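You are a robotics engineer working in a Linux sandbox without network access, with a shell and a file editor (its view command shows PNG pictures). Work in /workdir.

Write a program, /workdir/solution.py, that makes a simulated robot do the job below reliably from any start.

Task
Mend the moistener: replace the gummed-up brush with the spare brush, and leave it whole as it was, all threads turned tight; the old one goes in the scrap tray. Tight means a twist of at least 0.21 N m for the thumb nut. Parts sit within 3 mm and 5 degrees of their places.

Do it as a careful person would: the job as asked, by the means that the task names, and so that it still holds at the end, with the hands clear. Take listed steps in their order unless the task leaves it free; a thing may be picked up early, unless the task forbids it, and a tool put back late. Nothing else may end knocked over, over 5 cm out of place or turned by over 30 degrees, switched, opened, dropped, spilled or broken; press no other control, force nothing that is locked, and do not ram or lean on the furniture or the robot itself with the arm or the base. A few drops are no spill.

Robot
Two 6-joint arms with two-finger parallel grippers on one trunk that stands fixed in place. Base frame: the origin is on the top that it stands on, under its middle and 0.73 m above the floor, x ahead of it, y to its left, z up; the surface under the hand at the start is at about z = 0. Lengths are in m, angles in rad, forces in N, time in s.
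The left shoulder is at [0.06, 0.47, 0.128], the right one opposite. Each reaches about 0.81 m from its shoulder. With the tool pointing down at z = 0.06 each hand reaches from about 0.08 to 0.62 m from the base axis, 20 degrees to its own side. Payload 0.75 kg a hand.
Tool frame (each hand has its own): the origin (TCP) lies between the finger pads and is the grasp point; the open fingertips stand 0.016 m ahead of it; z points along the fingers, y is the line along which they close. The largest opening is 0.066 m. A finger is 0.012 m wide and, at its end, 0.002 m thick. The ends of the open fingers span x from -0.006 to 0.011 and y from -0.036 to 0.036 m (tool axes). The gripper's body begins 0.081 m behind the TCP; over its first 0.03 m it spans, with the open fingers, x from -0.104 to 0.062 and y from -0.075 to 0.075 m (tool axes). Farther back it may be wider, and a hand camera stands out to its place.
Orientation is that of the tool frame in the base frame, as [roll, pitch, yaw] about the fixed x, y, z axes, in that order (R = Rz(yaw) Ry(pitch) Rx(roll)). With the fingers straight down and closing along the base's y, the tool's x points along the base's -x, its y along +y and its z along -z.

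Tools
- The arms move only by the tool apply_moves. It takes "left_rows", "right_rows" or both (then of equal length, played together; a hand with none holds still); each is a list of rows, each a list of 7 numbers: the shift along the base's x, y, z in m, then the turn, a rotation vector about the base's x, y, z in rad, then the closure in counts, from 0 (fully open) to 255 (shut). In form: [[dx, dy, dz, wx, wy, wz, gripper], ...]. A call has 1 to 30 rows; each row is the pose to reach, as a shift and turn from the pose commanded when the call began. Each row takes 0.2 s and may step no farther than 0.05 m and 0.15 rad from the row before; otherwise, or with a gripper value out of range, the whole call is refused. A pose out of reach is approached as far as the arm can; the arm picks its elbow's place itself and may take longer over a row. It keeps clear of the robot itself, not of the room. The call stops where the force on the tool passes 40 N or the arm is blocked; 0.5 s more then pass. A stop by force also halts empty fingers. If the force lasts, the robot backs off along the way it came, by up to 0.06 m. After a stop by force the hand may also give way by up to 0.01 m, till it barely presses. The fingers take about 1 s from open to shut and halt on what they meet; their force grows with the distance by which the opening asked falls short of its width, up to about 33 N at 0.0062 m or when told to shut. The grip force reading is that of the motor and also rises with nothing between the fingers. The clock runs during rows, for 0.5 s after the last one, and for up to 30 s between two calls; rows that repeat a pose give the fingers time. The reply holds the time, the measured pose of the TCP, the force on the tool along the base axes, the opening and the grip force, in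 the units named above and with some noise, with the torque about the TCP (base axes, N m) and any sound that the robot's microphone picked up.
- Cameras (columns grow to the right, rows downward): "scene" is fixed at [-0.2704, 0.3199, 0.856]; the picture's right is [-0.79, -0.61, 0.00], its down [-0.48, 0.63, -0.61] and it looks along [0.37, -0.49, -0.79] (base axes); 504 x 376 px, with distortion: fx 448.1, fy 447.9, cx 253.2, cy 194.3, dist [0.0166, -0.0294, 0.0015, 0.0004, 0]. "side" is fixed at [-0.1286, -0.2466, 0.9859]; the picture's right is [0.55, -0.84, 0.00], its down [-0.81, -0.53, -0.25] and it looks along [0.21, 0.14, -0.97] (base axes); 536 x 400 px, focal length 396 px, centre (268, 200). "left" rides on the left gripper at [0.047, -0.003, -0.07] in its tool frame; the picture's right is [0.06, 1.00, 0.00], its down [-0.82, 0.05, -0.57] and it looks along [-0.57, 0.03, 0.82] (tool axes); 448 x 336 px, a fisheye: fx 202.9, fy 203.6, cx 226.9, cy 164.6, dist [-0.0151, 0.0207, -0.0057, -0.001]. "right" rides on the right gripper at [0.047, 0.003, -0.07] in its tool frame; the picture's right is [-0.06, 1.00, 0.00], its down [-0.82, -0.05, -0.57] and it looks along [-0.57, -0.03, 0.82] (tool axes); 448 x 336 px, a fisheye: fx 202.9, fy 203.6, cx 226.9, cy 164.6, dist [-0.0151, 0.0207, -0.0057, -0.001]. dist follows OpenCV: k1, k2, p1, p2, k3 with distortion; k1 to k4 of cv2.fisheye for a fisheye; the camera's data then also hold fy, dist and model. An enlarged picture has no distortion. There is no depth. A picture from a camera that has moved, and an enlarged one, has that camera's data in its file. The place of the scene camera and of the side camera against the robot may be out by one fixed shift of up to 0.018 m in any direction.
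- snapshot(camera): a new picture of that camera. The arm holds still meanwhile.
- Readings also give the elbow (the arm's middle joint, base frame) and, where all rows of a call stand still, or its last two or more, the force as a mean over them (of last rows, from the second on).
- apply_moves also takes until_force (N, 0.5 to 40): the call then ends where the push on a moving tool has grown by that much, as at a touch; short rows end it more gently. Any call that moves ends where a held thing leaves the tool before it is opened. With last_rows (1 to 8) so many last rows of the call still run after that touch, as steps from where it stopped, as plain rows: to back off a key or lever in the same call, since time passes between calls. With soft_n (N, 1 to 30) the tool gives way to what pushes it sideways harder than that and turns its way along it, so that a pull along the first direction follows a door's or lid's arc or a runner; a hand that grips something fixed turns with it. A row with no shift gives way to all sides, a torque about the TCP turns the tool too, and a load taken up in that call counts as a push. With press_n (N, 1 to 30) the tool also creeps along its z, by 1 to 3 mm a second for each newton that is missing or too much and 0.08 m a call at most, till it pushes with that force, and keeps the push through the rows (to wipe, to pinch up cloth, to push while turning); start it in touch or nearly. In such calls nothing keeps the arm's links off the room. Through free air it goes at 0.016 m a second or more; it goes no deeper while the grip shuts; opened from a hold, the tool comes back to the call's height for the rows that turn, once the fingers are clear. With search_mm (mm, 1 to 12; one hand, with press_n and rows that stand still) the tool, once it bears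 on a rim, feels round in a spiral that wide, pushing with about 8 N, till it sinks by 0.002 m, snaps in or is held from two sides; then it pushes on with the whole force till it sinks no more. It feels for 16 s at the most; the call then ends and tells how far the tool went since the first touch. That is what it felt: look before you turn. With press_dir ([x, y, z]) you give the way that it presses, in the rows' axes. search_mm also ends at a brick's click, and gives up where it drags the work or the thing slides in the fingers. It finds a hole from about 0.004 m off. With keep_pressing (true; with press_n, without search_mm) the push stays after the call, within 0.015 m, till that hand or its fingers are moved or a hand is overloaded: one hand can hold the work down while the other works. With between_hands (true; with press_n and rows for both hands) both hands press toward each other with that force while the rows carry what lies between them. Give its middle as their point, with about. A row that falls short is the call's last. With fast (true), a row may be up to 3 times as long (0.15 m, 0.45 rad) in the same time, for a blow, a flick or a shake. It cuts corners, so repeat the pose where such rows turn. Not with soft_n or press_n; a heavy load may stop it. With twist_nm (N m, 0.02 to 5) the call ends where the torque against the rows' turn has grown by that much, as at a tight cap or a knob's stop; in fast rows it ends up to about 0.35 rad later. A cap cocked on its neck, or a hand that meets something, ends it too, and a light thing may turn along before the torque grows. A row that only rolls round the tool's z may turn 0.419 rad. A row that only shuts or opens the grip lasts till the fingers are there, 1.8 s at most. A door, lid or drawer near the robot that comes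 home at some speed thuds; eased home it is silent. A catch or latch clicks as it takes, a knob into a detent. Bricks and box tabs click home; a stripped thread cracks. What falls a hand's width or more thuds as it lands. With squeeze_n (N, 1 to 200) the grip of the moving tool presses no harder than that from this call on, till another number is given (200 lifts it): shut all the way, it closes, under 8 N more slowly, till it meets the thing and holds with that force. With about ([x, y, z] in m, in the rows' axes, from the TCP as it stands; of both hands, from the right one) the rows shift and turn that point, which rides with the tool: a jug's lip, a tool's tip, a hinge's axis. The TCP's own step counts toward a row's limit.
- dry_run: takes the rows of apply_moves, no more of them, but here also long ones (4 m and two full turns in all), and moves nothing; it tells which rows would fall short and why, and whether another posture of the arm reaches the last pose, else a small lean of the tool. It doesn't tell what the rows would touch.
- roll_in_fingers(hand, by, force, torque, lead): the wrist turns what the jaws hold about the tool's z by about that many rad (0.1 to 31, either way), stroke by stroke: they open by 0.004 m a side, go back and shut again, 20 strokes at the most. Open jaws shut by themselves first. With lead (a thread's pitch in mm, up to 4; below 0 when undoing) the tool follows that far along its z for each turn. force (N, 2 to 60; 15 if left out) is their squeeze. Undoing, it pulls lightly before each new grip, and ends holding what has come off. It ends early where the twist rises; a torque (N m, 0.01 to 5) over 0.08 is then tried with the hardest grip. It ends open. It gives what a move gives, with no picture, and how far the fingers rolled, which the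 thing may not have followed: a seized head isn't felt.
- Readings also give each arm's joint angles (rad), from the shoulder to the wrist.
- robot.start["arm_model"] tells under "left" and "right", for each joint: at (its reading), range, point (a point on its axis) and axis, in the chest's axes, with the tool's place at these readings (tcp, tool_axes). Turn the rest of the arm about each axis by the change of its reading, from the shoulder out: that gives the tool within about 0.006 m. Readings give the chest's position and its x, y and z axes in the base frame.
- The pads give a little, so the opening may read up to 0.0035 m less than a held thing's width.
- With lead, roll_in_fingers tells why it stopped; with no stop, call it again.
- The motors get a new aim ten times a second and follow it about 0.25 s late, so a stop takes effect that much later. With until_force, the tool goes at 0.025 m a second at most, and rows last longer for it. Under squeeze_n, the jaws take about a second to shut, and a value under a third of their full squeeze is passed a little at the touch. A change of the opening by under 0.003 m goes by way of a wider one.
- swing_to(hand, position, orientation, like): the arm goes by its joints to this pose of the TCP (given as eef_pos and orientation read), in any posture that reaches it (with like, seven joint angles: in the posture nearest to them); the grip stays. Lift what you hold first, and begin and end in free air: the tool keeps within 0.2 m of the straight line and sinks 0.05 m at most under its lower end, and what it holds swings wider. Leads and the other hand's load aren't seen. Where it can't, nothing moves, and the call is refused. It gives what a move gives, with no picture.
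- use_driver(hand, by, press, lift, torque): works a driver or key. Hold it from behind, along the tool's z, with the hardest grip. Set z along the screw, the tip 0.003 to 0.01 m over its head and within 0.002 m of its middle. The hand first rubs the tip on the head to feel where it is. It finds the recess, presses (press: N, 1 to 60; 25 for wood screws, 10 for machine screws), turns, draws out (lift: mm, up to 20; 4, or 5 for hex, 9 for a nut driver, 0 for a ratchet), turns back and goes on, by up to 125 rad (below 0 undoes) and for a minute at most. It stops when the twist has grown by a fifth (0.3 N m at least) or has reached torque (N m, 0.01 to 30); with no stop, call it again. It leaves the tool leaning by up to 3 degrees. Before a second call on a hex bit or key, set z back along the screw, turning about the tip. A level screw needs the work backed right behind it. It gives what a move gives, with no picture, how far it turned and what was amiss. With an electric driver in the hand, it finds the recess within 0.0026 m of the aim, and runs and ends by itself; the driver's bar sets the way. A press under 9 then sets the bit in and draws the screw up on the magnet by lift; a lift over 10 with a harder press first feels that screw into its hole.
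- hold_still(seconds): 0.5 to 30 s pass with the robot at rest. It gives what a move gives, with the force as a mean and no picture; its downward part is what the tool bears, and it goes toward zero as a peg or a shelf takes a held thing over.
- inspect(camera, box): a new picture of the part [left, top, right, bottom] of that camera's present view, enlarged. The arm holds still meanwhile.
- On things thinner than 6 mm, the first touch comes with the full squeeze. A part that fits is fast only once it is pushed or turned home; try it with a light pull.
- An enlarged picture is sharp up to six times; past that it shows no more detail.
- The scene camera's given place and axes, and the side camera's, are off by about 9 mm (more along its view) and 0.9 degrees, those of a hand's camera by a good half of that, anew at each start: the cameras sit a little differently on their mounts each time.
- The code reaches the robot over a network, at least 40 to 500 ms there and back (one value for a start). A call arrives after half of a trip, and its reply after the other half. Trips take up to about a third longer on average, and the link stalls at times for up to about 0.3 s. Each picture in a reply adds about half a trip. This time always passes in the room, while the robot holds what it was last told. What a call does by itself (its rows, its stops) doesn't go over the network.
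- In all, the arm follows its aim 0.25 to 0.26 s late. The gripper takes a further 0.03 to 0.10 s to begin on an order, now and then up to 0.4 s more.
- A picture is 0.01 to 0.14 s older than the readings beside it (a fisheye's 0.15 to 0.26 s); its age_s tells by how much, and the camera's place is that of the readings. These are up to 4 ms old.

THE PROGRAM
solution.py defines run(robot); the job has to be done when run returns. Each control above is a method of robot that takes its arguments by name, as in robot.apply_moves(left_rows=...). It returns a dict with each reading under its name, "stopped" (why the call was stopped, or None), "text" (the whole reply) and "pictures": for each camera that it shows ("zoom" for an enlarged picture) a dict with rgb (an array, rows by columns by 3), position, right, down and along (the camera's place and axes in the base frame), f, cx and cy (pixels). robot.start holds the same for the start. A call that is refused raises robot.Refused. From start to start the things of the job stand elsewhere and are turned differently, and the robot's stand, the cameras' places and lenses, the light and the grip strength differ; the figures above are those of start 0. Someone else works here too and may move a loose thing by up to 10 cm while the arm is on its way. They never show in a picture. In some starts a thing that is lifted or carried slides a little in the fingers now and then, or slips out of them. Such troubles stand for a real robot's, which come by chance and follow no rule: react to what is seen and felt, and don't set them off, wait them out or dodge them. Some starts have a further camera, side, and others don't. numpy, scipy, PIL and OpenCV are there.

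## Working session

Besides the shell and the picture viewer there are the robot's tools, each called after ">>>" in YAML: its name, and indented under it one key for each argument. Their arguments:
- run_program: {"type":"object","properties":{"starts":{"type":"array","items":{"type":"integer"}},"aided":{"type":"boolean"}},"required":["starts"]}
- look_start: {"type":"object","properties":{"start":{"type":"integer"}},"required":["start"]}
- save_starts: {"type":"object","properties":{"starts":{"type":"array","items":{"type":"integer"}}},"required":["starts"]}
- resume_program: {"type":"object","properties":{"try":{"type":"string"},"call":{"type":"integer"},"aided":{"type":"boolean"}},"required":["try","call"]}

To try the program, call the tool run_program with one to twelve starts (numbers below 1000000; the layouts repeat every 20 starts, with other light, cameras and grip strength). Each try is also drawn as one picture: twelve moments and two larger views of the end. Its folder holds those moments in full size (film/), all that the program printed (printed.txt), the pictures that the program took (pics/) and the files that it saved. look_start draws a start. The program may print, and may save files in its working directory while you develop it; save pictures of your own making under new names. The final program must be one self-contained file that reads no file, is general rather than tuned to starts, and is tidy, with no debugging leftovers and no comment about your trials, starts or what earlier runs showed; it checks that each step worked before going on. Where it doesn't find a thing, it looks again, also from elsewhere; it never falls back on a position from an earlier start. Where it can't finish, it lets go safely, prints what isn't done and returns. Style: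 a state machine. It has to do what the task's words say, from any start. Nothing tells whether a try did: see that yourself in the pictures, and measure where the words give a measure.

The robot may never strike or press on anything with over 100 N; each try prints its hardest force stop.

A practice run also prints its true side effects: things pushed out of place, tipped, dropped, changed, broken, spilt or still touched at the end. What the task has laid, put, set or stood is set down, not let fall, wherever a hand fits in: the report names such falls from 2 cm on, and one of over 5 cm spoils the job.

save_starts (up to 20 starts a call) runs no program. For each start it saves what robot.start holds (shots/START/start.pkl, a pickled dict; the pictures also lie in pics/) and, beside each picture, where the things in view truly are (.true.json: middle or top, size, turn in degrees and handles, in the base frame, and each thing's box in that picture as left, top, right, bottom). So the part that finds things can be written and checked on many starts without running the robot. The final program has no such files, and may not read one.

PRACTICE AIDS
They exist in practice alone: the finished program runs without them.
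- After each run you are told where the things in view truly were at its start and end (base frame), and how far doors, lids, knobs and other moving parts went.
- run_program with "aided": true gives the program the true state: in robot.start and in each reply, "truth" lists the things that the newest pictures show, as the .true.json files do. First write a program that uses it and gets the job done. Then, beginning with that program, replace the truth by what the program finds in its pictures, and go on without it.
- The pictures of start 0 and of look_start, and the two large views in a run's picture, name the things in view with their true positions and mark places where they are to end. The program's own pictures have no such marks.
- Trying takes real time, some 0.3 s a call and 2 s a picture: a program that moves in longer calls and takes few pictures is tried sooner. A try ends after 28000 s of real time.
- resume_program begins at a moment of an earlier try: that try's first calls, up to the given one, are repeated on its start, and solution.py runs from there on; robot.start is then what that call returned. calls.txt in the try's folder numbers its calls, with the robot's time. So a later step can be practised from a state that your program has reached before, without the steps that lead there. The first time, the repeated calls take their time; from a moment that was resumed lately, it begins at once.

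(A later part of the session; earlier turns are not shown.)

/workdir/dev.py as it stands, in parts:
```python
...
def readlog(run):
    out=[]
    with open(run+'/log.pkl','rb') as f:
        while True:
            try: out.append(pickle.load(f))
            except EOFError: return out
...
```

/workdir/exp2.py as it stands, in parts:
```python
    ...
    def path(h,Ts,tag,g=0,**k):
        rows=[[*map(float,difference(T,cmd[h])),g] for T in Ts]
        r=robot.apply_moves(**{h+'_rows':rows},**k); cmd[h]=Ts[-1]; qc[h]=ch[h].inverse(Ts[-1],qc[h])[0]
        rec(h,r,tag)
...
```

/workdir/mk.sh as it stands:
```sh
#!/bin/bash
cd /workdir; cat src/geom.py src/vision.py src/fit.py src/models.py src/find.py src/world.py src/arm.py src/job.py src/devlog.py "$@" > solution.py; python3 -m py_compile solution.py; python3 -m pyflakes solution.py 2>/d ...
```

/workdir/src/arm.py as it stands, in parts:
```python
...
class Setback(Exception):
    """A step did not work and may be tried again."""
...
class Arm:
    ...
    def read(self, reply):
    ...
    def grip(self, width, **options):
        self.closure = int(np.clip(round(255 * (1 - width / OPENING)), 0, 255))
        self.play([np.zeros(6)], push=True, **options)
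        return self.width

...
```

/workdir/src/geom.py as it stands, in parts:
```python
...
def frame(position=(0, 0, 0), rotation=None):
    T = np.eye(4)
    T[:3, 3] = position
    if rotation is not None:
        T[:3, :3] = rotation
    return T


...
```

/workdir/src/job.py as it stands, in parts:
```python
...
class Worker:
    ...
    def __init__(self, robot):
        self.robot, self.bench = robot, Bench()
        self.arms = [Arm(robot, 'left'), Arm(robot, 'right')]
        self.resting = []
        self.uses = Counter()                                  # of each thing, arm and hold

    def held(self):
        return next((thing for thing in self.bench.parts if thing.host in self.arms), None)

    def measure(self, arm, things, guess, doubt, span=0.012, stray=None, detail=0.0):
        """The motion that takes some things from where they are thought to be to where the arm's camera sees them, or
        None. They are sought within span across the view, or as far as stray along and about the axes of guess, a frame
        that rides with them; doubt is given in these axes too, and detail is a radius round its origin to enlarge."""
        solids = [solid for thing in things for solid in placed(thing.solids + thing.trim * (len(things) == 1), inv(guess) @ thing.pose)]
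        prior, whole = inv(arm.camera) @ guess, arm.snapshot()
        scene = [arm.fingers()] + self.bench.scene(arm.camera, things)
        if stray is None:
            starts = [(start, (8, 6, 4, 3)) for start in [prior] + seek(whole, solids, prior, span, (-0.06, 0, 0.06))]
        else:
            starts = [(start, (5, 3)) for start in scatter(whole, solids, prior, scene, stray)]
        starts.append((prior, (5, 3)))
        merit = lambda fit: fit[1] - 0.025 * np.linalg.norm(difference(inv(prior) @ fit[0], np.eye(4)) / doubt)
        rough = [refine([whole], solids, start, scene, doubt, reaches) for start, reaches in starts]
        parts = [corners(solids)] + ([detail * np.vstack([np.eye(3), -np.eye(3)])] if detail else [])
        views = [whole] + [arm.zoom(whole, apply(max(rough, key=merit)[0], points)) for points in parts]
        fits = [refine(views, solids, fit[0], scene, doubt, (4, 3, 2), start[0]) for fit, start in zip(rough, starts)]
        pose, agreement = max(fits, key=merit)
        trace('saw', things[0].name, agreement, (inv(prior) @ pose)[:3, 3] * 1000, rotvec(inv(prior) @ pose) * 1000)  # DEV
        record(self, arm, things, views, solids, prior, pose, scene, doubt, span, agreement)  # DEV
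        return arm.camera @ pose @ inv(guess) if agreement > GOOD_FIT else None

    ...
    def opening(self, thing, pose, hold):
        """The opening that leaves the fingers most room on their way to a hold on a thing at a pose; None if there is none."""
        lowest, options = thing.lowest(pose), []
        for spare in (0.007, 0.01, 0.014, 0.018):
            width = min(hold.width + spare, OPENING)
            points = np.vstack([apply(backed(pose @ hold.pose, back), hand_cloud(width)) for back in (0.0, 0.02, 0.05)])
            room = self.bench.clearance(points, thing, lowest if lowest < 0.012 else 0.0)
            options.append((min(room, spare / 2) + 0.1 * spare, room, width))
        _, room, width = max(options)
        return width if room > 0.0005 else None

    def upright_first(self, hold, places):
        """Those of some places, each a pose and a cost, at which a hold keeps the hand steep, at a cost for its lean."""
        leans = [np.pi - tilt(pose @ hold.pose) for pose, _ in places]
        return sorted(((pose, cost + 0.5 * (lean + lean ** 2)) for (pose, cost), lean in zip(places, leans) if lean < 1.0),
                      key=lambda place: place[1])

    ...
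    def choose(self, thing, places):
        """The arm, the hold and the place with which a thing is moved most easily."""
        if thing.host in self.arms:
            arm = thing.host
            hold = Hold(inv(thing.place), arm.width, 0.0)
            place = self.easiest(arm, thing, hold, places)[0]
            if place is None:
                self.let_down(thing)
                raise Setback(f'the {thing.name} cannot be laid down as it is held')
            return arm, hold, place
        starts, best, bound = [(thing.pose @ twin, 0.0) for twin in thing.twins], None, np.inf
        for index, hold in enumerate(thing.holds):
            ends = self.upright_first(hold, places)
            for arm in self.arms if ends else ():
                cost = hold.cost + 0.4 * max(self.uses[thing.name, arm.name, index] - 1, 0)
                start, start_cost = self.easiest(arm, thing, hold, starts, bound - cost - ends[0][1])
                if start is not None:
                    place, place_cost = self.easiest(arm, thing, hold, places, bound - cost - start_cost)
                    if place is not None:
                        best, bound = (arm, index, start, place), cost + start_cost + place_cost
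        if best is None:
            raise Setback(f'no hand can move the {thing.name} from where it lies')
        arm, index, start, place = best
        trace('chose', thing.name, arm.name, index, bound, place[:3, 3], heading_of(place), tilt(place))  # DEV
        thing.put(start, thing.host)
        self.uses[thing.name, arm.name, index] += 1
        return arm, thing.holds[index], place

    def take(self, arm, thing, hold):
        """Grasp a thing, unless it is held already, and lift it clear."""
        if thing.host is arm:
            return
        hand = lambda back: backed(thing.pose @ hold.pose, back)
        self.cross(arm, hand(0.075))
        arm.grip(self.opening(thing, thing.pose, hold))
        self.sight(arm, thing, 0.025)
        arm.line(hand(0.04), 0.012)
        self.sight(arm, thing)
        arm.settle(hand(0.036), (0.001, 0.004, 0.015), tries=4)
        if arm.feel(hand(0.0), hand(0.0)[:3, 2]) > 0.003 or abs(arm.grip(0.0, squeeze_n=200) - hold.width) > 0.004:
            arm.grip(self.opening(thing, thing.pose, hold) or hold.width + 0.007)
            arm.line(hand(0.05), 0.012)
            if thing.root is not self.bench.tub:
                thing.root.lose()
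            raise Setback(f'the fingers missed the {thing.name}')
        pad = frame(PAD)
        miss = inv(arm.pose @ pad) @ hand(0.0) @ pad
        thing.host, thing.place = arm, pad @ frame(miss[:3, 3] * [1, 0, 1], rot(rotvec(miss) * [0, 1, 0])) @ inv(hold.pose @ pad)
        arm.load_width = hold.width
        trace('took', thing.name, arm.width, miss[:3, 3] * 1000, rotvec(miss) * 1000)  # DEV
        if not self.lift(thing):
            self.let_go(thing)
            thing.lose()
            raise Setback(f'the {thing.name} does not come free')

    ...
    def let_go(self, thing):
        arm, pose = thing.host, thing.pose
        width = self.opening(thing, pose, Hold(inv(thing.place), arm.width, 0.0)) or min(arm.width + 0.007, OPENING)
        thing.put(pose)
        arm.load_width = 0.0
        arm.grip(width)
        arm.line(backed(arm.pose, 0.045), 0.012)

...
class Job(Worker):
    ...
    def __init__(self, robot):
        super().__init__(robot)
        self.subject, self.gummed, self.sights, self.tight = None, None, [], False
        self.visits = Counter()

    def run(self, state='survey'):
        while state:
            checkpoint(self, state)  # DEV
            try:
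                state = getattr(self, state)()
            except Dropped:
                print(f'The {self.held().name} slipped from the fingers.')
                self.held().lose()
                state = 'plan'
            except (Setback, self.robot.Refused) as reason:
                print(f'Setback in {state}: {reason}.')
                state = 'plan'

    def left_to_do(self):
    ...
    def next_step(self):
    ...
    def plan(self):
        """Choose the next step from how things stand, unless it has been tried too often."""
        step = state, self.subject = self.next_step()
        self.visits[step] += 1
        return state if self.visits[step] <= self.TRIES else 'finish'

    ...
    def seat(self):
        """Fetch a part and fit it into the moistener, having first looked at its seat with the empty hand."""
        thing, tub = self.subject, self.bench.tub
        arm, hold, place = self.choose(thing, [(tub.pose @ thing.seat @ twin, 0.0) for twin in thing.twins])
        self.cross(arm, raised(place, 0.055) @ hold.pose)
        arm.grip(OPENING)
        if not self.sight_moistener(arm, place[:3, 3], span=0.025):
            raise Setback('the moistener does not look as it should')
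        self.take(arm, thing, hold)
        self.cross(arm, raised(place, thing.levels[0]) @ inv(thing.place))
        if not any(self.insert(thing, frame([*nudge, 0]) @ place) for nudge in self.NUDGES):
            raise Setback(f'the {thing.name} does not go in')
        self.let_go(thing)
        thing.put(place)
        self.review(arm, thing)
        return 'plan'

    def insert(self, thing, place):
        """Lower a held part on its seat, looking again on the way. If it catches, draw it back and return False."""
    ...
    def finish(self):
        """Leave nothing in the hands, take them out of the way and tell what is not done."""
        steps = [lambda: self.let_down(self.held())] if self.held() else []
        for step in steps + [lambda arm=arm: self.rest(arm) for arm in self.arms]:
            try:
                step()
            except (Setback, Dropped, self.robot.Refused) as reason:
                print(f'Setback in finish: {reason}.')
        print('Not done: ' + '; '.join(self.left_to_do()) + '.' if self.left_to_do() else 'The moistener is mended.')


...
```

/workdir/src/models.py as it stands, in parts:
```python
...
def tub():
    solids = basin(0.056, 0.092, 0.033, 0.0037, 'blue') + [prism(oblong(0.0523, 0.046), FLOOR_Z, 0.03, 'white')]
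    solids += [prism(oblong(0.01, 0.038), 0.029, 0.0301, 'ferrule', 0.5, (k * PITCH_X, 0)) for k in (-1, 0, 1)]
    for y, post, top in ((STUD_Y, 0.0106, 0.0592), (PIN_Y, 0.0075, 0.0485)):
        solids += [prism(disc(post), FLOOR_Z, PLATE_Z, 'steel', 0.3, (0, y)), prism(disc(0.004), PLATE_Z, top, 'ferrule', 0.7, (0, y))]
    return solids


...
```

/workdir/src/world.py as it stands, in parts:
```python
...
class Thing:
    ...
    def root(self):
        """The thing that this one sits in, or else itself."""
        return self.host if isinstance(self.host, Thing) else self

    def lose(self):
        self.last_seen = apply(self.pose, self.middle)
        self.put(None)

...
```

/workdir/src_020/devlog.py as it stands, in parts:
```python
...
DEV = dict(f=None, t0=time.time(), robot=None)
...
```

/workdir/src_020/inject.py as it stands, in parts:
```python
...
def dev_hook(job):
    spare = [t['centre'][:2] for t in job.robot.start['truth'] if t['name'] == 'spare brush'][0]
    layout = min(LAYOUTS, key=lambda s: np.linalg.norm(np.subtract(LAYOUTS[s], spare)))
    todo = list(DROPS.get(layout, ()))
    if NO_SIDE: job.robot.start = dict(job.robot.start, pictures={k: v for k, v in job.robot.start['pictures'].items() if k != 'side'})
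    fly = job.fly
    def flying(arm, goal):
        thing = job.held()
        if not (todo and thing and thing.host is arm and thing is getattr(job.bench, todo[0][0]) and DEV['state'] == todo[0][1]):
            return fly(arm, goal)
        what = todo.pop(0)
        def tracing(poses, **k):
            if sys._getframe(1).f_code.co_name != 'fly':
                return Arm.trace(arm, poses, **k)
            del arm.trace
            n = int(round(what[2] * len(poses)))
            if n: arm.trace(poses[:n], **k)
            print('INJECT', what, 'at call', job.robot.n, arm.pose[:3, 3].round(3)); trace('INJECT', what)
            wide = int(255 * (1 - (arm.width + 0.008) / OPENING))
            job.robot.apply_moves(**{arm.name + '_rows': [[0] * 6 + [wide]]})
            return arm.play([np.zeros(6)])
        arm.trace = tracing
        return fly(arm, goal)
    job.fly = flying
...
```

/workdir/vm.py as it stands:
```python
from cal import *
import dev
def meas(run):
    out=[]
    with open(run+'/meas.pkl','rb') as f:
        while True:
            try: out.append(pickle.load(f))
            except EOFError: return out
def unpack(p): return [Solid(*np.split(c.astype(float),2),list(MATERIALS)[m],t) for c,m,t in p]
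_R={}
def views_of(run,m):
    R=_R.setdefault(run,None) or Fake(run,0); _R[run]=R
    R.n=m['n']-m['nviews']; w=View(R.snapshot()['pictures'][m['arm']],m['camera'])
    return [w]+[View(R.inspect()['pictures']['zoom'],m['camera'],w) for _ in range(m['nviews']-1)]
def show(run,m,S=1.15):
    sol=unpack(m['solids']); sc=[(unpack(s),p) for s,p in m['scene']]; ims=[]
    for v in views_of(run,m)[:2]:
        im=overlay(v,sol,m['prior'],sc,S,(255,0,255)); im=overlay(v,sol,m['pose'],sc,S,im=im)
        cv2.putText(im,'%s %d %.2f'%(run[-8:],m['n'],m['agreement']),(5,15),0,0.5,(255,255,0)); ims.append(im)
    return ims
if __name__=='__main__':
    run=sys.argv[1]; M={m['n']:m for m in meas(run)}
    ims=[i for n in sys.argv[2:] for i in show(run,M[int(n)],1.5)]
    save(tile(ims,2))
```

```bash
cd /workdir && python3 - <<'E'
import re
p='src/job.py'; s=open(p).read()
def rep(a,b):
    global s
    assert s.count(a)==1,(s.count(a),a)
    s=s.replace(a,b)
rep("""        self.uses = Counter()                                  # of each thing, arm and hold
""","""        self.uses = Counter()                                  # of each thing, arm and hold
        self.daring = 0                                        # grows while no hold is found, and allows tighter ones
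""")
rep("return width if room > 0.0005 else None","return width if room > 0.0005 - 0.001 * self.daring else None")
rep("""        return sorted(((pose, cost + 0.5 * (lean + lean ** 2)) for (pose, cost), lean in zip(places, leans) if lean < 1.0),
                      key=lambda place: place[1])""","""        steep = [(pose, cost + 0.5 * (lean + lean ** 2)) for (pose, cost), lean in zip(places, leans)
                 if lean < 1.0 + 0.1 * self.daring]
        return sorted(steep, key=lambda place: place[1])""")
rep("""        if best is None:
            raise Setback(f'no hand can move""","""        if best is None:
            self.daring += 1
            self.doubt(thing)
            raise Setback(f'no hand can move""")
rep("""            if thing.root is not self.bench.tub:
                thing.root.lose()
            raise Setback(f'the fingers missed""","""            self.doubt(thing)
            raise Setback(f'the fingers missed""")
rep("""    def measure(self, arm""","""    def doubt(self, thing):
        \"\"\"Have a thing sought anew, unless it sits in the moistener.\"\"\"
        if thing.root is not self.bench.tub:
            thing.root.lose()

    def measure(self, arm""")
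rep("""        arm.load_width = 0.0
        arm.grip(width)
""","""        arm.load_width, self.daring = 0.0, 0
        arm.grip(width)
""")
rep("""        self.subject, self.gummed, self.sights, self.tight = None, None, [], False
""","""        self.subject, self.gummed, self.sights, self.tight = None, None, [], False
        self.suspect = None                                    # a seated part that may be what keeps the next one out
""")
rep("""        step = state, self.subject = self.next_step()
""","""        if self.suspect and not self.held():
            self.suspect.lose()
            self.suspect = None
        step = state, self.subject = self.next_step()
""")
rep("""        if not any(self.insert(thing, frame([*nudge, 0]) @ place) for nudge in self.NUDGES):
""","""        if not any(self.insert(thing, frame([*nudge, 0]) @ place) for nudge in self.NUDGES):
            self.suspect = {bench.plate: bench.spare, bench.nut: bench.plate}.get(thing)
""")
rep("""        thing, tub = self.subject, self.bench.tub
        arm, hold, place = self.choose(thing, [(tub.pose @""","""        thing, bench = self.subject, self.bench
        arm, hold, place = self.choose(thing, [(bench.tub.pose @""")
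rep("""            except (Setback, self.robot.Refused) as reason:
                print(f'Setback in {state}: {reason}.')
                state = 'plan'
""","""            except Exception as reason:
                print(f'Setback in {state}: {reason}.')
                if not isinstance(reason, Setback): import traceback; traceback.print_exc()  # DEV
                state = 'finish' if state == 'plan' else 'plan'
""")
rep("""            except (Setback, Dropped, self.robot.Refused) as reason:""","""            except Exception as reason:""")
open(p,'w').write(s)
E
./mk.sh && timeout 550 python3 smoke.py runs/018_start3 135 2>&1 | tail -12; cat hv.py | head -40
```

```text
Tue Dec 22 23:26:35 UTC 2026
               ~~~~~~~~~~~~~~~~~~~~~~~~~~~~~~~~~~~~~~~~~~~~~~^^^^^^^^
KeyError: 'scene'
Setback in search: the right hand fell short of its goal.
Setback in search: 'scene'.
Setback in search: 'scene'.
Setback in search: 'scene'.
Setback in search: 'scene'.
Setback in search: 'scene'.
Setback in search: 'scene'.
Setback in search: 'scene'.
Not done: the gummed-up brush is not in the scrap tray; the spare brush is not in the moistener; the thumb nut is not tight.
calls 23 real 8 {('search', 'moistener'): 9}
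# held/loose measurements against truth, in the moistener's frame
from vm import *
NAMES={'spare brush':'spare brush','keeper plate':'keeper plate','thumb nut':'thumb nut','gummed-up brush':'gummed-up brush'}
BODY={'spare brush':CLEAN_BRUSH,'keeper plate':PLATE,'thumb nut':NUT,'gummed-up brush':GUMMED_BRUSH}
def cases(run,want=lambda m:True):
    L=readlog(run); tub=[dict(centre=np.mean([t['centre'] for t in c],0).tolist(),yaw=c[0]['yaw']) for c in ([t for t in x[2].get('truth') or [] if t['name']=='clean brush'] for x in L) if len(c)==2][0]
    for m in meas(run):
        name=m['things'][0]
        if name not in BODY or m['span']==-1 or not want(m): continue
        ts=[t for i in range(m['n']-m['nviews']+1,m['n']+1) for t in L[i][2].get('truth') or [] if t['name']==name]
        if not ts or len(m['scene'])<2: continue
        # body pose in the guess frame
        a=corners(BODY[name]); b=np.vstack([c for c,_,_ in m['solids']])[:len(a)].astype(float)
        R=Rotation.align_vectors(b-b.mean(0),a-a.mean(0))[0].as_matrix(); m['body']=frame(b.mean(0)-R@a.mean(0),R)
        m['tub']=m['scene'][1][1]; m['true']=ts[0]; m['tubtrue']=tub; m['run']=run
        yield m
def err(m,pose):
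    name=m['things'][0]; P=inv(m['tub'])@pose@m['body']; c=corners(BODY[name]); mid=(c.min(0)+c.max(0))/2
    tt=m['tubtrue']; H=heading_of(m['camera']@m['tub'])
    yaw=np.radians(tt['yaw']); yaw+=np.pi/2*np.round((H-yaw)/(np.pi/2))
    true=yawed(-yaw)@(np.array(m['true']['centre'])-[*tt['centre'][:2],0])
    return np.r_[(apply(P,mid)-true)*1000,np.degrees(tilt(P))-m['true']['tilt']]
if __name__=='__main__':
    E={}
    for run in sorted(glob.glob('runs/01[678]_*')+glob.glob('runs/020_*')):
        try: cs=list(cases(run,lambda m:m['state']=='seat'))
        except Exception as e: print(run,e); continue
        for m in cs:
            if np.linalg.norm(np.subtract(m['true']['centre'],m['tubtrue']['centre'])[:2])<0.085:
                E.setdefault((m['things'][0],m['held']),[]).append((run,m['n'],m['agreement'],err(m,m['pose'])))
    for k,v in E.items():
        e=np.array([x[3] for x in v]); med=np.median(e,0); print(k,len(v),'median',med.round(1),'p90',np.percentile(abs(e-med),90,axis=0).round(1),'agr',np.percentile([x[2] for x in v],[5,25,50,75]).round(2))
        bad=[x for x in v if abs(x[3]-med)[:3].max()>3 and '020_start6' not in x[0]]
        print('   bad',len(bad),[(x[0][5:],x[1],round(x[2],2),(x[3]-med).round(0).tolist()) for x in bad[:14]])
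```

```bash
cd /workdir && cut -c1-200 /tmp/smoke/trace.txt | head -20; echo; cut -c1-200 runs/018_start3/trace.txt | head -14
```

```text
0 == survey real 0 cpu 1
5 calibrate left 0.894 [-0.3  3.  -2.3 -0.2 -0.2 -0.9] 0.809
10 calibrate right 0.792 [ 0.6 -2.6 -1.3  0.4  0.1 -1.5] 0.811
12 == search_moistener real 4 cpu 5
13 candidate moistener 0.513 [0.252 0.003 0.018] 0.0057 0.0309
15 == search_moistener real 8 cpu 9
17 == search_moistener real 8 cpu 9
18 == search_moistener real 8 cpu 9
19 == search_moistener real 8 cpu 9
20 == search_moistener real 8 cpu 9
21 == search_moistener real 8 cpu 9
22 == search_moistener real 8 cpu 9
23 == finish_moistener real 8 cpu 9

0 == survey real 0 cpu 0
5 calibrate left 0.9 [-0.3  3.  -2.3 -0.2 -0.2 -0.9] 0.812
10 calibrate right 0.779 [ 0.6 -2.6 -1.3  0.4  0.1 -1.5] 0.804
12 == search_moistener real 29 cpu 4
13 candidate moistener 0.508 [0.249 0.006 0.023] 0.0122 0.0438
18 confirm moistener 0.848 [ 0.239 -0.015  0.025] 0.00749 0.0321 [(np.float64(0.93), np.float64(0.03)), (np.float64(0.92), np.float64(0.03)), (np.float64(0.13), np.float64(0.1))]
18 == sweep real 50 cpu 8
22 saw moistener 0.838 [ 1.5 -3.2  1. ] [-3.1 -5.4  2.6]
38 saw moistener 0.779 [ 2.7 10.2 -2.2] [ 17.4   2.9 -10.8]
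46 == search_tray real 111 cpu 13
48 candidate scrap tray 0.772 [ 0.249  0.243 -0.004] 3.14 0.0732
52 confirm scrap tray 0.834 [0.23  0.226 0.025] 0.0161 0.019 [(1.24, np.float64(0.02)), (1.23, np.float64(0.02)), (1.2, np.float64(0.01))]
52      truth [0.23, 0.24, 0.02] -90 0
52 == search_stand real 142 cpu 19
```

```bash
cd /workdir && sed -i 's/    if NO_SIDE: job/    if layout in NO_SIDE: job/' src/inject.py && cat > src/drops1.py <<'E'
NO_SIDE = {0, 2, 4, 7, 9, 11}
DROPS = {1: [('nut','park',0.6)], 6: [('spare','seat',0.0)], 8: [('spare','seat',1.0)], 10: [('nut','seat',1.0)],
         0: [], 2: [], 3: [('nut','seat',0.3)], 4: [], 5: [('plate','seat',1.0)], 7: [('nut','park',0.3)], 9: [], 11: [('spare','seat',0.3)]}
E
./mk.sh src/inject.py src/drops1.py && for r in 018_start5 018_start8; do timeout 250 python3 smoke.py runs/$r 135 2>&1 | tail -3 | cut -c1-200; done
```

```text
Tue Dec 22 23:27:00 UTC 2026
Setback in finish: the left hand fell short of its goal.
Not done: the gummed-up brush is not in the scrap tray; the spare brush is not in the moistener; the thumb nut is not tight.
calls 57 real 9 {('search', 'moistener'): 9}
Setback in finish: the right hand fell short of its goal.
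Not done: the gummed-up brush is not in the scrap tray; the spare brush is not in the moistener; the thumb nut is not tight.
calls 56 real 10 {('search', 'moistener'): 9}
```

```bash
cd /workdir && cut -c1-200 /tmp/smoke/trace.txt | head -10; echo; cut -c1-200 runs/018_start8/trace.txt | head -8; timeout 250 python3 smoke.py runs/018_start8 135 2>&1 | head -8 | cut -c1-200; diff <(sed -n '/def hover/,/def lookouts/p' src/job.py) <(sed -n '/def hover/,/def lookouts/p' src_020/job.py)
```

```text
0 == survey real 0 cpu 0
5 calibrate left 0.831 [-0.5 -1.3 -3.4  0.1 -0.2  1.8] 0.755
9 calibrate right 0.826 [ 0.6  0.3  4.   0.3  0.3 -1.8] 0.847
11 == search_moistener real 3 cpu 3
13 candidate moistener 0.392 [ 0.295 -0.035  0.022] 0.00648 0.00637
16 == search_moistener real 7 cpu 8
21 == search_moistener real 8 cpu 8
26 == search_moistener real 8 cpu 9
31 == search_moistener real 8 cpu 9
36 == search_moistener real 9 cpu 9

0 == survey real 0 cpu 0
5 calibrate left 0.815 [-0.5 -1.3 -3.4  0.1 -0.2  1.8] 0.747
9 calibrate right 0.821 [ 0.6  0.3  4.   0.3  0.3 -1.8] 0.844
11 == search_moistener real 21 cpu 3
13 candidate moistener 0.391 [ 0.295 -0.035  0.022] 0.00642 0.00617
18 confirm moistener 0.877 [ 0.287 -0.06   0.031] 0.0416 0.0348 [(np.float64(1.1), np.float64(0.03)), (np.float64(1.1), np.float64(0.03)), (np.float64(0.28), np.float64(0.16))]
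18 == sweep real 39 cpu 9
22 saw moistener 0.847 [-1.  -0.4 -0.4] [2.4 1.  3.1]
Setback in search: the right hand fell short of its goal.
Setback in search: the right hand fell short of its goal.
Setback in search: the right hand fell short of its goal.
Setback in search: the right hand fell short of its goal.
Setback in search: the right hand fell short of its goal.
Setback in search: the right hand fell short of its goal.
Setback in search: the right hand fell short of its goal.
Setback in search: the right hand fell short of its goal.
```

```bash
cd /workdir && for r in 020_start7 020_start11; do timeout 280 python3 smoke.py runs/$r 135 2>&1 | awk '!s[$0]++' | tail -4 | cut -c1-200; tail -3 /tmp/smoke/trace.txt | cut -c1-150; done
```

```text
Setback in search: 'scene'.
Setback in search: the right hand fell short of its goal.
Not done: the gummed-up brush is not in the scrap tray; the spare brush is not in the moistener; the thumb nut is not tight.
calls 21 real 8 {('search', 'moistener'): 9}
19 == search_moistener real 8 cpu 9
20 == search_moistener real 8 cpu 9
21 == finish_moistener real 8 cpu 9
Setback in search: the right hand fell short of its goal.
Setback in finish: the right hand fell short of its goal.
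Not done: the gummed-up brush is not in the scrap tray; the spare brush is not in the moistener; the thumb nut is not tight.
calls 127 real 60 {('search', 'moistener'): 2, ('search', 'thumb nut'): 9}
110 == search_nut real 55 cpu 55
115 == search_nut real 58 cpu 58
121 == finish_nut real 60 cpu 61
```

```bash
cd /workdir && cat > /tmp/sm2.py <<'E'
import sys; sys.path.insert(0,'/workdir')
from dev import readlog
import numpy as np
for r in sys.argv[1:]:
    L=readlog(r)
    for i,x in enumerate(L[:19]):
        if i>=11: print(i,x[0],[ (k,len(v)) for k,v in x[1].items() if 'rows' in k], np.round(x[2].get('right_eef_pos',[0]),3), np.round(x[2].get('left_eef_pos',[0]),3))
E
python3 /tmp/sm2.py runs/020_start7; timeout 280 python3 smoke.py runs/020_start7 17 >/dev/null 2>&1; python3 /tmp/sm2.py /tmp/smoke
```

```text
11 snapshot [] [0] [0]
12 snapshot [] [0] [0]
13 apply_moves [('left_rows', 14)] [ 0.24  -0.358  0.236] [0.189 0.171 0.232]
14 apply_moves [('left_rows', 11)] [ 0.24  -0.359  0.236] [0.263 0.029 0.233]
15 apply_moves [('left_rows', 1)] [ 0.24  -0.359  0.236] [0.263 0.028 0.234]
16 snapshot [] [0] [0]
17 inspect [] [0] [0]
18 apply_moves [('left_rows', 14)] [ 0.24  -0.359  0.236] [0.276 0.013 0.195]
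11 snapshot [] [0] [0]
12 snapshot [] [0] [0]
13 apply_moves [('right_rows', 14)] [ 0.24  -0.358  0.236] [0.189 0.171 0.232]
14 apply_moves [('right_rows', 20)] [ 0.24  -0.359  0.236] [0.263 0.029 0.233]
15 apply_moves [('right_rows', 1)] [ 0.24  -0.359  0.236] [0.263 0.028 0.234]
16 snapshot [] [0] [0]
```

```bash
cd /workdir && diff src/job.py src_020/job.py | grep -c . ; diff <(sed -n '/def strain/,/def hover/p' src/job.py) <(sed -n '/def strain/,/def hover/p' src_020/job.py); head -8 /tmp/smoke/trace.txt | cut -c1-200; head -8 runs/020_start7/trace.txt | cut -c1-200; diff src/world.py src_020/world.py | cut -c1-170
```

```text
159
0 == survey real 0 cpu 0
4 calibrate left 0.905 [ 0.5  0.1 -2.2  0.  -0.4  0.8] 0.788
9 calibrate right 0.962 [-1.7  1.8  1.3 -0.7  0.1 -0.1] 0.981
10 == search_moistener real 2 cpu 3
11 == search_moistener real 2 cpu 3
12 candidate moistener 0.643 [ 0.286 -0.019  0.016] -0.00693 0.0136
14 == search_moistener real 6 cpu 7
16 == search_moistener real 6 cpu 7
0 == survey real 0 cpu 0
4 calibrate left 0.908 [ 0.5  0.1 -2.2  0.  -0.4  0.8] 0.79
9 calibrate right 0.961 [-1.7  1.8  1.3 -0.7  0.1 -0.1] 0.981
11 == search_moistener real 25 cpu 4
12 candidate moistener 0.596 [ 0.285 -0.018  0.019] -0.00702 0.0139
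17 confirm moistener 0.802 [ 0.277 -0.012  0.029] -0.0372 0.0508 [(np.float64(0.96), np.float64(0.05)), (np.float64(0.12), np.float64(0.19)), (np.float64(0.2), np.float64(0.18))]
17 == sweep real 59 cpu 11
23 saw moistener 0.845 [ 2.3 -1.8 -0.4] [ -7.4 -15.1  -0.7]
39c39
<              + pinches((0, 0, 0.0187), 0, (-130, -135, -180), 0.0, 0.0272))
---
>              + pinches((0, 0, 0.0187), 0, (-130, -135), 0.0, 0.0272))
48,49c48
<     it can lie, levels the heights over its seat at which a hand that brings it looks again, and trim is finer detail
<     that helps when it is looked at by itself."""
---
>     it can lie, and levels the heights over its seat at which a hand that brings it looks again."""
51,53c50,51
<     def __init__(self, name, solids, mark=None, holds=(), twins=1, rests=(), seat=None, levels=(), trim=()):
<         self.name, self.solids, self.trim, self.mark = name, solids, list(trim), mark
<         self.holds, self.seat, self.levels = holds, seat, levels
---
>     def __init__(self, name, solids, mark=None, holds=(), twins=1, rests=(), seat=None, levels=()):
>         self.name, self.solids, self.mark, self.holds, self.seat, self.levels = name, solids, mark, holds, seat, levels
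103c101
<         self.nut = Thing('thumb nut', NUT, 'red', NUT_HOLDS, 24, [ON_FACE.T, ON_FACE @ ON_FACE],
---
>         self.nut = Thing('thumb nut', NUT, 'red', NUT_HOLDS, 24, [ON_FACE, ON_FACE @ ON_FACE],
106c104
<         self.spare = Thing('spare brush', CLEAN_BRUSH, 'cream', trim=TUFTS, **brush_kind)
---
>         self.spare = Thing('spare brush', CLEAN_BRUSH, 'cream', **brush_kind)
187c185
<         """Poses with a turn at which a thing could lie on the bare bench nearby, each with its cost."""
---
>         """Poses with a turn at which a thing could lie on the bare bench, the nearest first, each with its cost."""
192,193c190
<         distance = np.linalg.norm(centres - apply(thing.pose, thing.middle)[:2], axis=1)
<         costs = 2 * np.abs(distance - 0.06) + 8 * np.maximum(0.04 - least, 0)
---
>         costs = 2 * np.linalg.norm(centres - apply(thing.pose, thing.middle)[:2], axis=1) + 8 * np.maximum(0.04 - least, 0)
```

>>> run_program:
  starts: [20,21,22,23,24,25,26,27,28,29,30,31]
  aided: true

```text
start 20: the program ran to its end; ended at 840 s after 503 calls; force stops 0; side effects: none; picture: runs/021_start20/film.png
truly, at the start (base frame, m): clean brush middle [0.158, -0.05, 0.044], turned -90.0 degrees; spare brush middle [0.062, -0.277, 0.042], turned -77.0 degrees; clean brush middle [0.222, -0.05, 0.044], turned -90.0 degrees; keeper plate middle [0.19, -0.05, 0.056], turned -90.0 degrees; thumb nut middle [0.19, -0.126, 0.055], turned -90.0 degrees; gummed-up brush middle [0.19, -0.05, 0.044], turned -90.0 degrees; wet scrap top [0.18, 0.19, 0.004], turned -90.0 degrees; leaflet middle [0.461, -0.028, 0.133], turned -70.0 degrees; scrap tray middle [0.18, 0.19, 0.02], turned -90.0 degrees; brush stand middle [0.062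, -0.277, 0.01], turned -77.0 degrees
truly, at the end (base frame, m): clean brush middle [0.158, -0.05, 0.044], turned -90.0 degrees; spare brush middle [0.19, -0.05, 0.044], turned -90.0 degrees; clean brush middle [0.222, -0.05, 0.044], turned -90.0 degrees; keeper plate middle [0.19, -0.05, 0.056], turned -90.0 degrees; thumb nut middle [0.19, -0.126, 0.055], turned -82.0 degrees; gummed-up brush middle [0.18, 0.187, 0.04], turned -89.0 degrees; wet scrap top [0.18, 0.19, 0.004], turned -90.0 degrees; scrap tray middle [0.18, 0.19, 0.02], turned -90.0 degrees; brush stand middle [0.062, -0.277, 0.01], turned -77.0 degrees; leaflet middle [0.461, -0.028, 0.133], turned -70.0 degrees
The moistener is mended.
calls 503 real 1505 {}

start 21: the program ran to its end; ended at 697 s after 422 calls; force stops 0; side effects: none; picture: runs/021_start21/film.png
truly, at the start (base frame, m): clean brush middle [0.258, -0.05, 0.044], turned -90.0 degrees; spare brush middle [0.299, -0.267, 0.042], turned -61.0 degrees; clean brush middle [0.322, -0.05, 0.044], turned -90.0 degrees; keeper plate middle [0.29, -0.05, 0.056], turned -90.0 degrees; thumb nut middle [0.29, -0.126, 0.055], turned -90.0 degrees; gummed-up brush middle [0.29, -0.05, 0.044], turned -90.0 degrees; wet scrap top [0.28, 0.19, 0.004], turned -90.0 degrees; brush stand middle [0.299, -0.267, 0.01], turned -61.0 degrees; scrap tray middle [0.28, 0.19, 0.02], turned -90.0 degrees; leaflet middle [0.619, -0.145, 0.133], turned -77.0 degrees; torch middle [0.65, -0.6, 0.022], turned -78.0 degrees
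truly, at the end (base frame, m): clean brush middle [0.258, -0.05, 0.044], turned -90.0 degrees; spare brush middle [0.308, -0.261, 0.043], turned -65.0 degrees; clean brush middle [0.322, -0.05, 0.044], turned -90.0 degrees; keeper plate middle [0.29, -0.05, 0.056], turned -90.0 degrees; thumb nut middle [0.153, -0.196, 0.014], turned -1.0 degrees; gummed-up brush middle [0.29, -0.05, 0.044], turned -90.0 degrees; wet scrap top [0.28, 0.19, 0.004], turned -90.0 degrees; brush stand middle [0.302, -0.264, 0.01], turned -65.0 degrees; scrap tray middle [0.28, 0.19, 0.02], turned -90.0 degrees; leaflet middle [0.619, -0.145, 0.133], turned -77.0 degrees
INJECT ('nut', 'park', 0.6) at call 126 [ 0.221 -0.119  0.094]
The thumb nut slipped from the fingers.
Setback in park: the fingers missed the thumb nut.
Setback in park: the fingers missed the thumb nut.
Setback in park: the thumb nut is not where it was.
Not done: the gummed-up brush is not in the scrap tray; the spare brush is not in the moistener; the thumb nut is not tight.
calls 422 real 1368 {('park', 'thumb nut'): 9, ('search', 'thumb nut'): 8}

start 22: the program ran to its end; ended at 727 s after 517 calls; force stops 0; side effects: none; picture: runs/021_start22/film.png
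truly, at the start (base frame, m): clean brush middle [0.208, 0.05, 0.044], turned -90.0 degrees; spare brush middle [0.358, -0.159, 0.042], turned -76.0 degrees; clean brush middle [0.272, 0.05, 0.044], turned -90.0 degrees; keeper plate middle [0.24, 0.05, 0.056], turned -90.0 degrees; thumb nut middle [0.24, -0.026, 0.055], turned -90.0 degrees; gummed-up brush middle [0.24, 0.05, 0.044], turned -90.0 degrees; wet scrap top [0.23, 0.29, 0.004], turned -90.0 degrees; brush stand middle [0.358, -0.159, 0.01], turned -76.0 degrees; scrap tray middle [0.23, 0.29, 0.02], turned -90.0 degrees; leaflet middle [0.589, -0.022, 0.133], turned -80.0 degrees
truly, at the end (base frame, m): clean brush middle [0.208, 0.05, 0.044], turned -90.0 degrees; spare brush middle [0.24, 0.05, 0.044], turned -90.0 degrees; clean brush middle [0.272, 0.05, 0.044], turned -90.0 degrees; keeper plate middle [0.24, 0.049, 0.056], turned -90.0 degrees; thumb nut middle [0.24, -0.026, 0.055], turned -100.0 degrees; gummed-up brush middle [0.229, 0.287, 0.04], turned -89.0 degrees; wet scrap top [0.23, 0.29, 0.004], turned -90.0 degrees; scrap tray middle [0.23, 0.29, 0.02], turned -90.0 degrees; brush stand middle [0.358, -0.157, 0.01], turned -76.0 degrees
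The moistener is mended.
calls 517 real 1372 {}

start 23: the program ran to its end; ended at 905 s after 610 calls; force stops 0; side effects: none; picture: runs/021_start23/film.png
truly, at the start (base frame, m): clean brush middle [0.208, 0.0, 0.044], turned -90.0 degrees; spare brush middle [0.296, -0.219, 0.042], turned -89.0 degrees; clean brush middle [0.272, 0.0, 0.044], turned -90.0 degrees; keeper plate middle [0.24, 0.0, 0.056], turned -90.0 degrees; thumb nut middle [0.24, -0.076, 0.055], turned -90.0 degrees; gummed-up brush middle [0.24, 0.0, 0.044], turned -90.0 degrees; wet scrap top [0.23, 0.24, 0.004], turned -90.0 degrees; leaflet middle [0.485, -0.096, 0.133], turned -79.0 degrees; brush stand middle [0.296, -0.219, 0.01], turned -89.0 degrees; scrap tray middle [0.23, 0.24, 0.02], turned -90.0 degrees
truly, at the end (base frame, m): clean brush middle [0.208, 0.0, 0.044], turned -90.0 degrees; spare brush middle [0.24, -0.001, 0.044], turned -90.0 degrees; clean brush middle [0.272, 0.0, 0.044], turned -90.0 degrees; keeper plate middle [0.24, -0.001, 0.056], turned -90.0 degrees; thumb nut middle [0.24, -0.076, 0.055], turned -111.0 degrees; gummed-up brush middle [0.23, 0.238, 0.04], turned -90.0 degrees; wet scrap top [0.23, 0.24, 0.004], turned -90.0 degrees; scrap tray middle [0.23, 0.24, 0.02], turned -90.0 degrees; brush stand middle [0.296, -0.219, 0.01], turned -89.0 degrees; leaflet middle [0.485, -0.096, 0.133], turned -79.0 degrees
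INJECT ('nut', 'seat', 0.3) at call 419 [ 0.194 -0.131  0.093]
The thumb nut slipped from the fingers.
The moistener is mended.
calls 610 real 1670 {('park', 'thumb nut'): 2, ('seat', 'thumb nut'): 2}

start 24: the program ran to its end; ended at 895 s after 560 calls; force stops 0; side effects: none; picture: runs/021_start24/film.png
truly, at the start (base frame, m): clean brush middle [0.258, -0.1, 0.044], turned -90.0 degrees; spare brush middle [0.192, -0.26, 0.042], turned -59.0 degrees; clean brush middle [0.322, -0.1, 0.044], turned -90.0 degrees; keeper plate middle [0.29, -0.1, 0.056], turned -90.0 degrees; thumb nut middle [0.29, -0.176, 0.055], turned -90.0 degrees; gummed-up brush middle [0.29, -0.1, 0.044], turned -90.0 degrees; wet scrap top [0.28, 0.14, 0.004], turned -90.0 degrees; scrap tray middle [0.28, 0.14, 0.02], turned -90.0 degrees; brush stand middle [0.192, -0.26, 0.01], turned -59.0 degrees; leaflet middle [0.615, 0.005, 0.133], turned -81.0 degrees
truly, at the end (base frame, m): clean brush middle [0.258, -0.1, 0.044], turned -90.0 degrees; spare brush middle [0.29, -0.1, 0.044], turned -90.0 degrees; clean brush middle [0.322, -0.1, 0.044], turned -90.0 degrees; keeper plate middle [0.291, -0.1, 0.056], turned -90.0 degrees; thumb nut middle [0.29, -0.176, 0.055], turned -97.0 degrees; gummed-up brush middle [0.279, 0.119, 0.04], turned -89.0 degrees; wet scrap top [0.28, 0.14, 0.004], turned -90.0 degrees; brush stand middle [0.191, -0.26, 0.01], turned -59.0 degrees; scrap tray middle [0.28, 0.14, 0.02], turned -90.0 degrees
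The moistener is mended.
calls 560 real 1679 {}

start 25: the program ran to its end; ended at 933 s after 792 calls; force stops 0; side effects: none; picture: runs/021_start25/film.png
truly, at the start (base frame, m): clean brush middle [0.208, 0.05, 0.044], turned -90.0 degrees; spare brush middle [0.203, -0.16, 0.042], turned -51.0 degrees; clean brush middle [0.272, 0.05, 0.044], turned -90.0 degrees; keeper plate middle [0.24, 0.05, 0.056], turned -90.0 degrees; thumb nut middle [0.24, -0.026, 0.055], turned -90.0 degrees; gummed-up brush middle [0.24, 0.05, 0.044], turned -90.0 degrees; wet scrap top [0.23, 0.29, 0.004], turned -90.0 degrees; brush stand middle [0.203, -0.16, 0.01], turned -51.0 degrees; leaflet middle [0.534, 0.045, 0.133], turned -94.0 degrees; scrap tray middle [0.23, 0.29, 0.02], turned -90.0 degrees
truly, at the end (base frame, m): clean brush middle [0.208, 0.05, 0.044], turned -90.0 degrees; spare brush middle [0.24, 0.05, 0.044], turned -90.0 degrees; clean brush middle [0.272, 0.05, 0.044], turned -90.0 degrees; keeper plate middle [0.24, 0.05, 0.056], turned -90.0 degrees; thumb nut middle [0.24, -0.026, 0.055], turned -100.0 degrees; gummed-up brush middle [0.231, 0.294, 0.04], turned -90.0 degrees; wet scrap top [0.23, 0.29, 0.004], turned -90.0 degrees; scrap tray middle [0.23, 0.29, 0.02], turned -90.0 degrees; brush stand middle [0.203, -0.16, 0.01], turned -51.0 degrees
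Setback in seat: the spare brush does not go in.
INJECT ('plate', 'seat', 1.0) at call 644 [0.24  0.09  0.128]
The keeper plate slipped from the fingers.
The moistener is mended.
calls 792 real 1920 {('seat', 'spare brush'): 2}

start 26: the program ran to its end; ended at 745 s after 536 calls; force stops 0; side effects: none; picture: runs/021_start26/film.png
truly, at the start (base frame, m): clean brush middle [0.208, 0.0, 0.044], turned -90.0 degrees; spare brush middle [0.192, -0.208, 0.042], turned -106.0 degrees; clean brush middle [0.272, 0.0, 0.044], turned -90.0 degrees; keeper plate middle [0.24, 0.0, 0.056], turned -90.0 degrees; thumb nut middle [0.24, -0.076, 0.055], turned -90.0 degrees; gummed-up brush middle [0.24, 0.0, 0.044], turned -90.0 degrees; wet scrap top [0.23, 0.24, 0.004], turned -90.0 degrees; leaflet middle [0.435, -0.001, 0.133], turned -98.0 degrees; brush stand middle [0.192, -0.208, 0.01], turned -106.0 degrees; scrap tray middle [0.23, 0.24, 0.02], turned -90.0 degrees
truly, at the end (base frame, m): clean brush middle [0.208, -0.001, 0.044], turned -90.0 degrees; spare brush middle [0.24, -0.001, 0.044], turned -90.0 degrees; clean brush middle [0.272, 0.0, 0.044], turned -90.0 degrees; keeper plate middle [0.24, -0.001, 0.056], turned -90.0 degrees; thumb nut middle [0.24, -0.076, 0.055], turned 106.0 degrees; gummed-up brush middle [0.229, 0.241, 0.04], turned -89.0 degrees; wet scrap top [0.23, 0.24, 0.004], turned -90.0 degrees; scrap tray middle [0.23, 0.24, 0.02], turned -90.0 degrees; brush stand middle [0.192, -0.209, 0.01], turned -106.0 degrees; leaflet middle [0.435, -0.001, 0.133], turned -98.0 degrees
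INJECT ('spare', 'seat', 0.0) at call 251 [ 0.203 -0.207  0.092]
The spare brush slipped from the fingers.
The moistener is mended.
calls 536 real 1436 {('seat', 'spare brush'): 2}

start 27: the program ran to its end; ended at 842 s after 597 calls; force stops 0; side effects: none; picture: runs/021_start27/film.png
truly, at the start (base frame, m): clean brush middle [0.258, 0.0, 0.044], turned -90.0 degrees; spare brush middle [0.17, -0.204, 0.042], turned -73.0 degrees; clean brush middle [0.322, 0.0, 0.044], turned -90.0 degrees; keeper plate middle [0.29, 0.0, 0.056], turned -90.0 degrees; thumb nut middle [0.29, -0.076, 0.055], turned -90.0 degrees; gummed-up brush middle [0.29, 0.0, 0.044], turned -90.0 degrees; wet scrap top [0.28, 0.24, 0.004], turned -90.0 degrees; scrap tray middle [0.28, 0.24, 0.02], turned -90.0 degrees; leaflet middle [0.529, 0.041, 0.133], turned -76.0 degrees; brush stand middle [0.17, -0.204, 0.01], turned -73.0 degrees
truly, at the end (base frame, m): clean brush middle [0.258, -0.001, 0.044], turned -90.0 degrees; spare brush middle [0.29, -0.001, 0.044], turned -90.0 degrees; clean brush middle [0.322, 0.0, 0.044], turned -90.0 degrees; keeper plate middle [0.291, -0.001, 0.056], turned -90.0 degrees; thumb nut middle [0.29, -0.076, 0.055], turned -141.0 degrees; gummed-up brush middle [0.279, 0.239, 0.04], turned -89.0 degrees; wet scrap top [0.28, 0.24, 0.004], turned -90.0 degrees; scrap tray middle [0.28, 0.24, 0.02], turned -90.0 degrees; brush stand middle [0.17, -0.204, 0.01], turned -73.0 degrees
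INJECT ('nut', 'park', 0.3) at call 124 [ 0.29  -0.106  0.111]
The thumb nut slipped from the fingers.
The moistener is mended.
calls 597 real 1653 {('park', 'thumb nut'): 2}

start 28: the program ran to its end; ended at 719 s after 398 calls; force stops 0; side effects: none; picture: runs/021_start28/film.png
truly, at the start (base frame, m): clean brush middle [0.258, -0.05, 0.044], turned -90.0 degrees; spare brush middle [0.143, -0.182, 0.042], turned -88.0 degrees; clean brush middle [0.322, -0.05, 0.044], turned -90.0 degrees; keeper plate middle [0.29, -0.05, 0.056], turned -90.0 degrees; thumb nut middle [0.29, -0.126, 0.055], turned -90.0 degrees; gummed-up brush middle [0.29, -0.05, 0.044], turned -90.0 degrees; wet scrap top [0.28, 0.19, 0.004], turned -90.0 degrees; leaflet middle [0.496, 0.064, 0.133], turned -85.0 degrees; scrap tray middle [0.28, 0.19, 0.02], turned -90.0 degrees; brush stand middle [0.143, -0.182, 0.01], turned -88.0 degrees
truly, at the end (base frame, m): clean brush middle [0.258, -0.05, 0.044], turned -90.0 degrees; spare brush middle [0.304, -0.05, 0.057], turned -90.0 degrees; clean brush middle [0.323, -0.05, 0.044], turned -90.0 degrees; keeper plate middle [0.145, 0.109, 0.018], turned -90.0 degrees; thumb nut middle [0.233, -0.221, 0.013], turned -63.0 degrees; gummed-up brush middle [0.28, 0.186, 0.04], turned -89.0 degrees; wet scrap top [0.28, 0.19, 0.004], turned -90.0 degrees; scrap tray middle [0.28, 0.19, 0.02], turned -90.0 degrees; brush stand middle [0.144, -0.186, 0.01], turned -88.0 degrees; leaflet middle [0.496, 0.064, 0.133], turned -85.0 degrees
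INJECT ('spare', 'seat', 1.0) at call 258 [ 0.277 -0.059  0.14 ]
The spare brush slipped from the fingers.
Setback in search: a place is out of reach of the left hand.
Setback in park: the fingers missed the spare brush.
Setback in search: a place is out of reach of the left hand.
Setback in search: a place is out of reach of the left hand.
Setback in search: a place is out of reach of the left hand.
Setback in park: the fingers missed the spare brush.
Setback in search: a place is out of reach of the left hand.
Setback in park: no hand can move the spare brush from where it lies.
Not done: the spare brush is not in the moistener; the keeper plate is not on; the thumb nut is not tight.
calls 398 real 1371 {('search', 'spare brush'): 9, ('park', 'spare brush'): 3}

start 29: the program ran to its end; ended at 773 s after 516 calls; force stops 0; side effects: none; picture: runs/021_start29/film.png
truly, at the start (base frame, m): clean brush middle [0.158, -0.1, 0.044], turned -90.0 degrees; spare brush middle [0.057, -0.248, 0.042], turned -121.0 degrees; clean brush middle [0.222, -0.1, 0.044], turned -90.0 degrees; keeper plate middle [0.19, -0.1, 0.056], turned -90.0 degrees; thumb nut middle [0.19, -0.176, 0.055], turned -90.0 degrees; gummed-up brush middle [0.19, -0.1, 0.044], turned -90.0 degrees; wet scrap top [0.18, 0.14, 0.004], turned -90.0 degrees; scrap tray middle [0.18, 0.14, 0.02], turned -90.0 degrees
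truly, at the end (base frame, m): clean brush middle [0.158, -0.1, 0.044], turned -90.0 degrees; spare brush middle [0.19, -0.1, 0.044], turned -90.0 degrees; clean brush middle [0.222, -0.1, 0.044], turned -90.0 degrees; keeper plate middle [0.19, -0.099, 0.056], turned -90.0 degrees; thumb nut middle [0.19, -0.176, 0.055], turned -81.0 degrees; gummed-up brush middle [0.182, 0.141, 0.04], turned -91.0 degrees; wet scrap top [0.18, 0.14, 0.004], turned -90.0 degrees; brush stand middle [0.057, -0.248, 0.01], turned -121.0 degrees; scrap tray middle [0.18, 0.14, 0.02], turned -90.0 degrees; leaflet middle [0.466, -0.015, 0.133], turned -75.0 degrees
The moistener is mended.
calls 516 real 1478 {}

start 30: the program ran to its end; ended at 1109 s after 642 calls; force stops 0; side effects: none; picture: runs/021_start30/film.png
truly, at the start (base frame, m): clean brush middle [0.158, -0.1, 0.044], turned -90.0 degrees; spare brush middle [0.186, -0.348, 0.042], turned -93.0 degrees; clean brush middle [0.222, -0.1, 0.044], turned -90.0 degrees; keeper plate middle [0.19, -0.1, 0.056], turned -90.0 degrees; thumb nut middle [0.19, -0.176, 0.055], turned -90.0 degrees; gummed-up brush middle [0.19, -0.1, 0.044], turned -90.0 degrees; wet scrap top [0.18, 0.14, 0.004], turned -90.0 degrees; brush stand middle [0.186, -0.348, 0.01], turned -93.0 degrees; leaflet middle [0.415, -0.129, 0.133], turned -102.0 degrees
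truly, at the end (base frame, m): clean brush middle [0.158, -0.1, 0.044], turned -90.0 degrees; spare brush middle [0.19, -0.1, 0.044], turned -90.0 degrees; clean brush middle [0.222, -0.1, 0.044], turned -90.0 degrees; keeper plate middle [0.19, -0.099, 0.056], turned -90.0 degrees; thumb nut middle [0.19, -0.176, 0.055], turned -39.0 degrees; gummed-up brush middle [0.182, 0.137, 0.04], turned -90.0 degrees; wet scrap top [0.18, 0.14, 0.004], turned -90.0 degrees; brush stand middle [0.186, -0.348, 0.01], turned -93.0 degrees; scrap tray middle [0.18, 0.14, 0.02], turned -90.0 degrees; leaflet middle [0.425, -0.129, 0.133], turned -100.0 degrees
INJECT ('nut', 'seat', 1.0) at call 410 [ 0.183 -0.177  0.135]
The thumb nut slipped from the fingers.
The moistener is mended.
calls 642 real 1871 {('park', 'thumb nut'): 3, ('seat', 'thumb nut'): 2, ('search', 'thumb nut'): 2}

start 31: the program ran to its end; ended at 846 s after 637 calls; force stops 0; side effects: none; picture: runs/021_start31/film.png
truly, at the start (base frame, m): clean brush middle [0.258, 0.05, 0.044], turned -90.0 degrees; spare brush middle [0.414, -0.087, 0.042], turned -104.0 degrees; clean brush middle [0.322, 0.05, 0.044], turned -90.0 degrees; keeper plate middle [0.29, 0.05, 0.056], turned -90.0 degrees; thumb nut middle [0.29, -0.026, 0.055], turned -90.0 degrees; gummed-up brush middle [0.29, 0.05, 0.044], turned -90.0 degrees; wet scrap top [0.28, 0.29, 0.004], turned -90.0 degrees; scrap tray middle [0.28, 0.29, 0.02], turned -90.0 degrees; brush stand middle [0.414, -0.087, 0.01], turned -104.0 degrees; leaflet middle [0.633, 0.087, 0.133], turned -103.0 degrees
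truly, at the end (base frame, m): clean brush middle [0.258, 0.05, 0.044], turned -90.0 degrees; spare brush middle [0.29, 0.05, 0.044], turned -90.0 degrees; clean brush middle [0.322, 0.05, 0.044], turned -90.0 degrees; keeper plate middle [0.29, 0.051, 0.056], turned -90.0 degrees; thumb nut middle [0.29, -0.026, 0.055], turned -96.0 degrees; gummed-up brush middle [0.279, 0.288, 0.04], turned -90.0 degrees; wet scrap top [0.28, 0.29, 0.004], turned -90.0 degrees; scrap tray middle [0.28, 0.29, 0.02], turned -90.0 degrees; brush stand middle [0.415, -0.088, 0.01], turned -104.0 degrees
Setback in seat: the brush stand is not where it was.
INJECT ('spare', 'seat', 0.3) at call 280 [ 0.381 -0.052  0.154]
The spare brush slipped from the fingers.
The moistener is mended.
calls 637 real 1638 {('search', 'brush stand'): 2, ('seat', 'spare brush'): 3}
```

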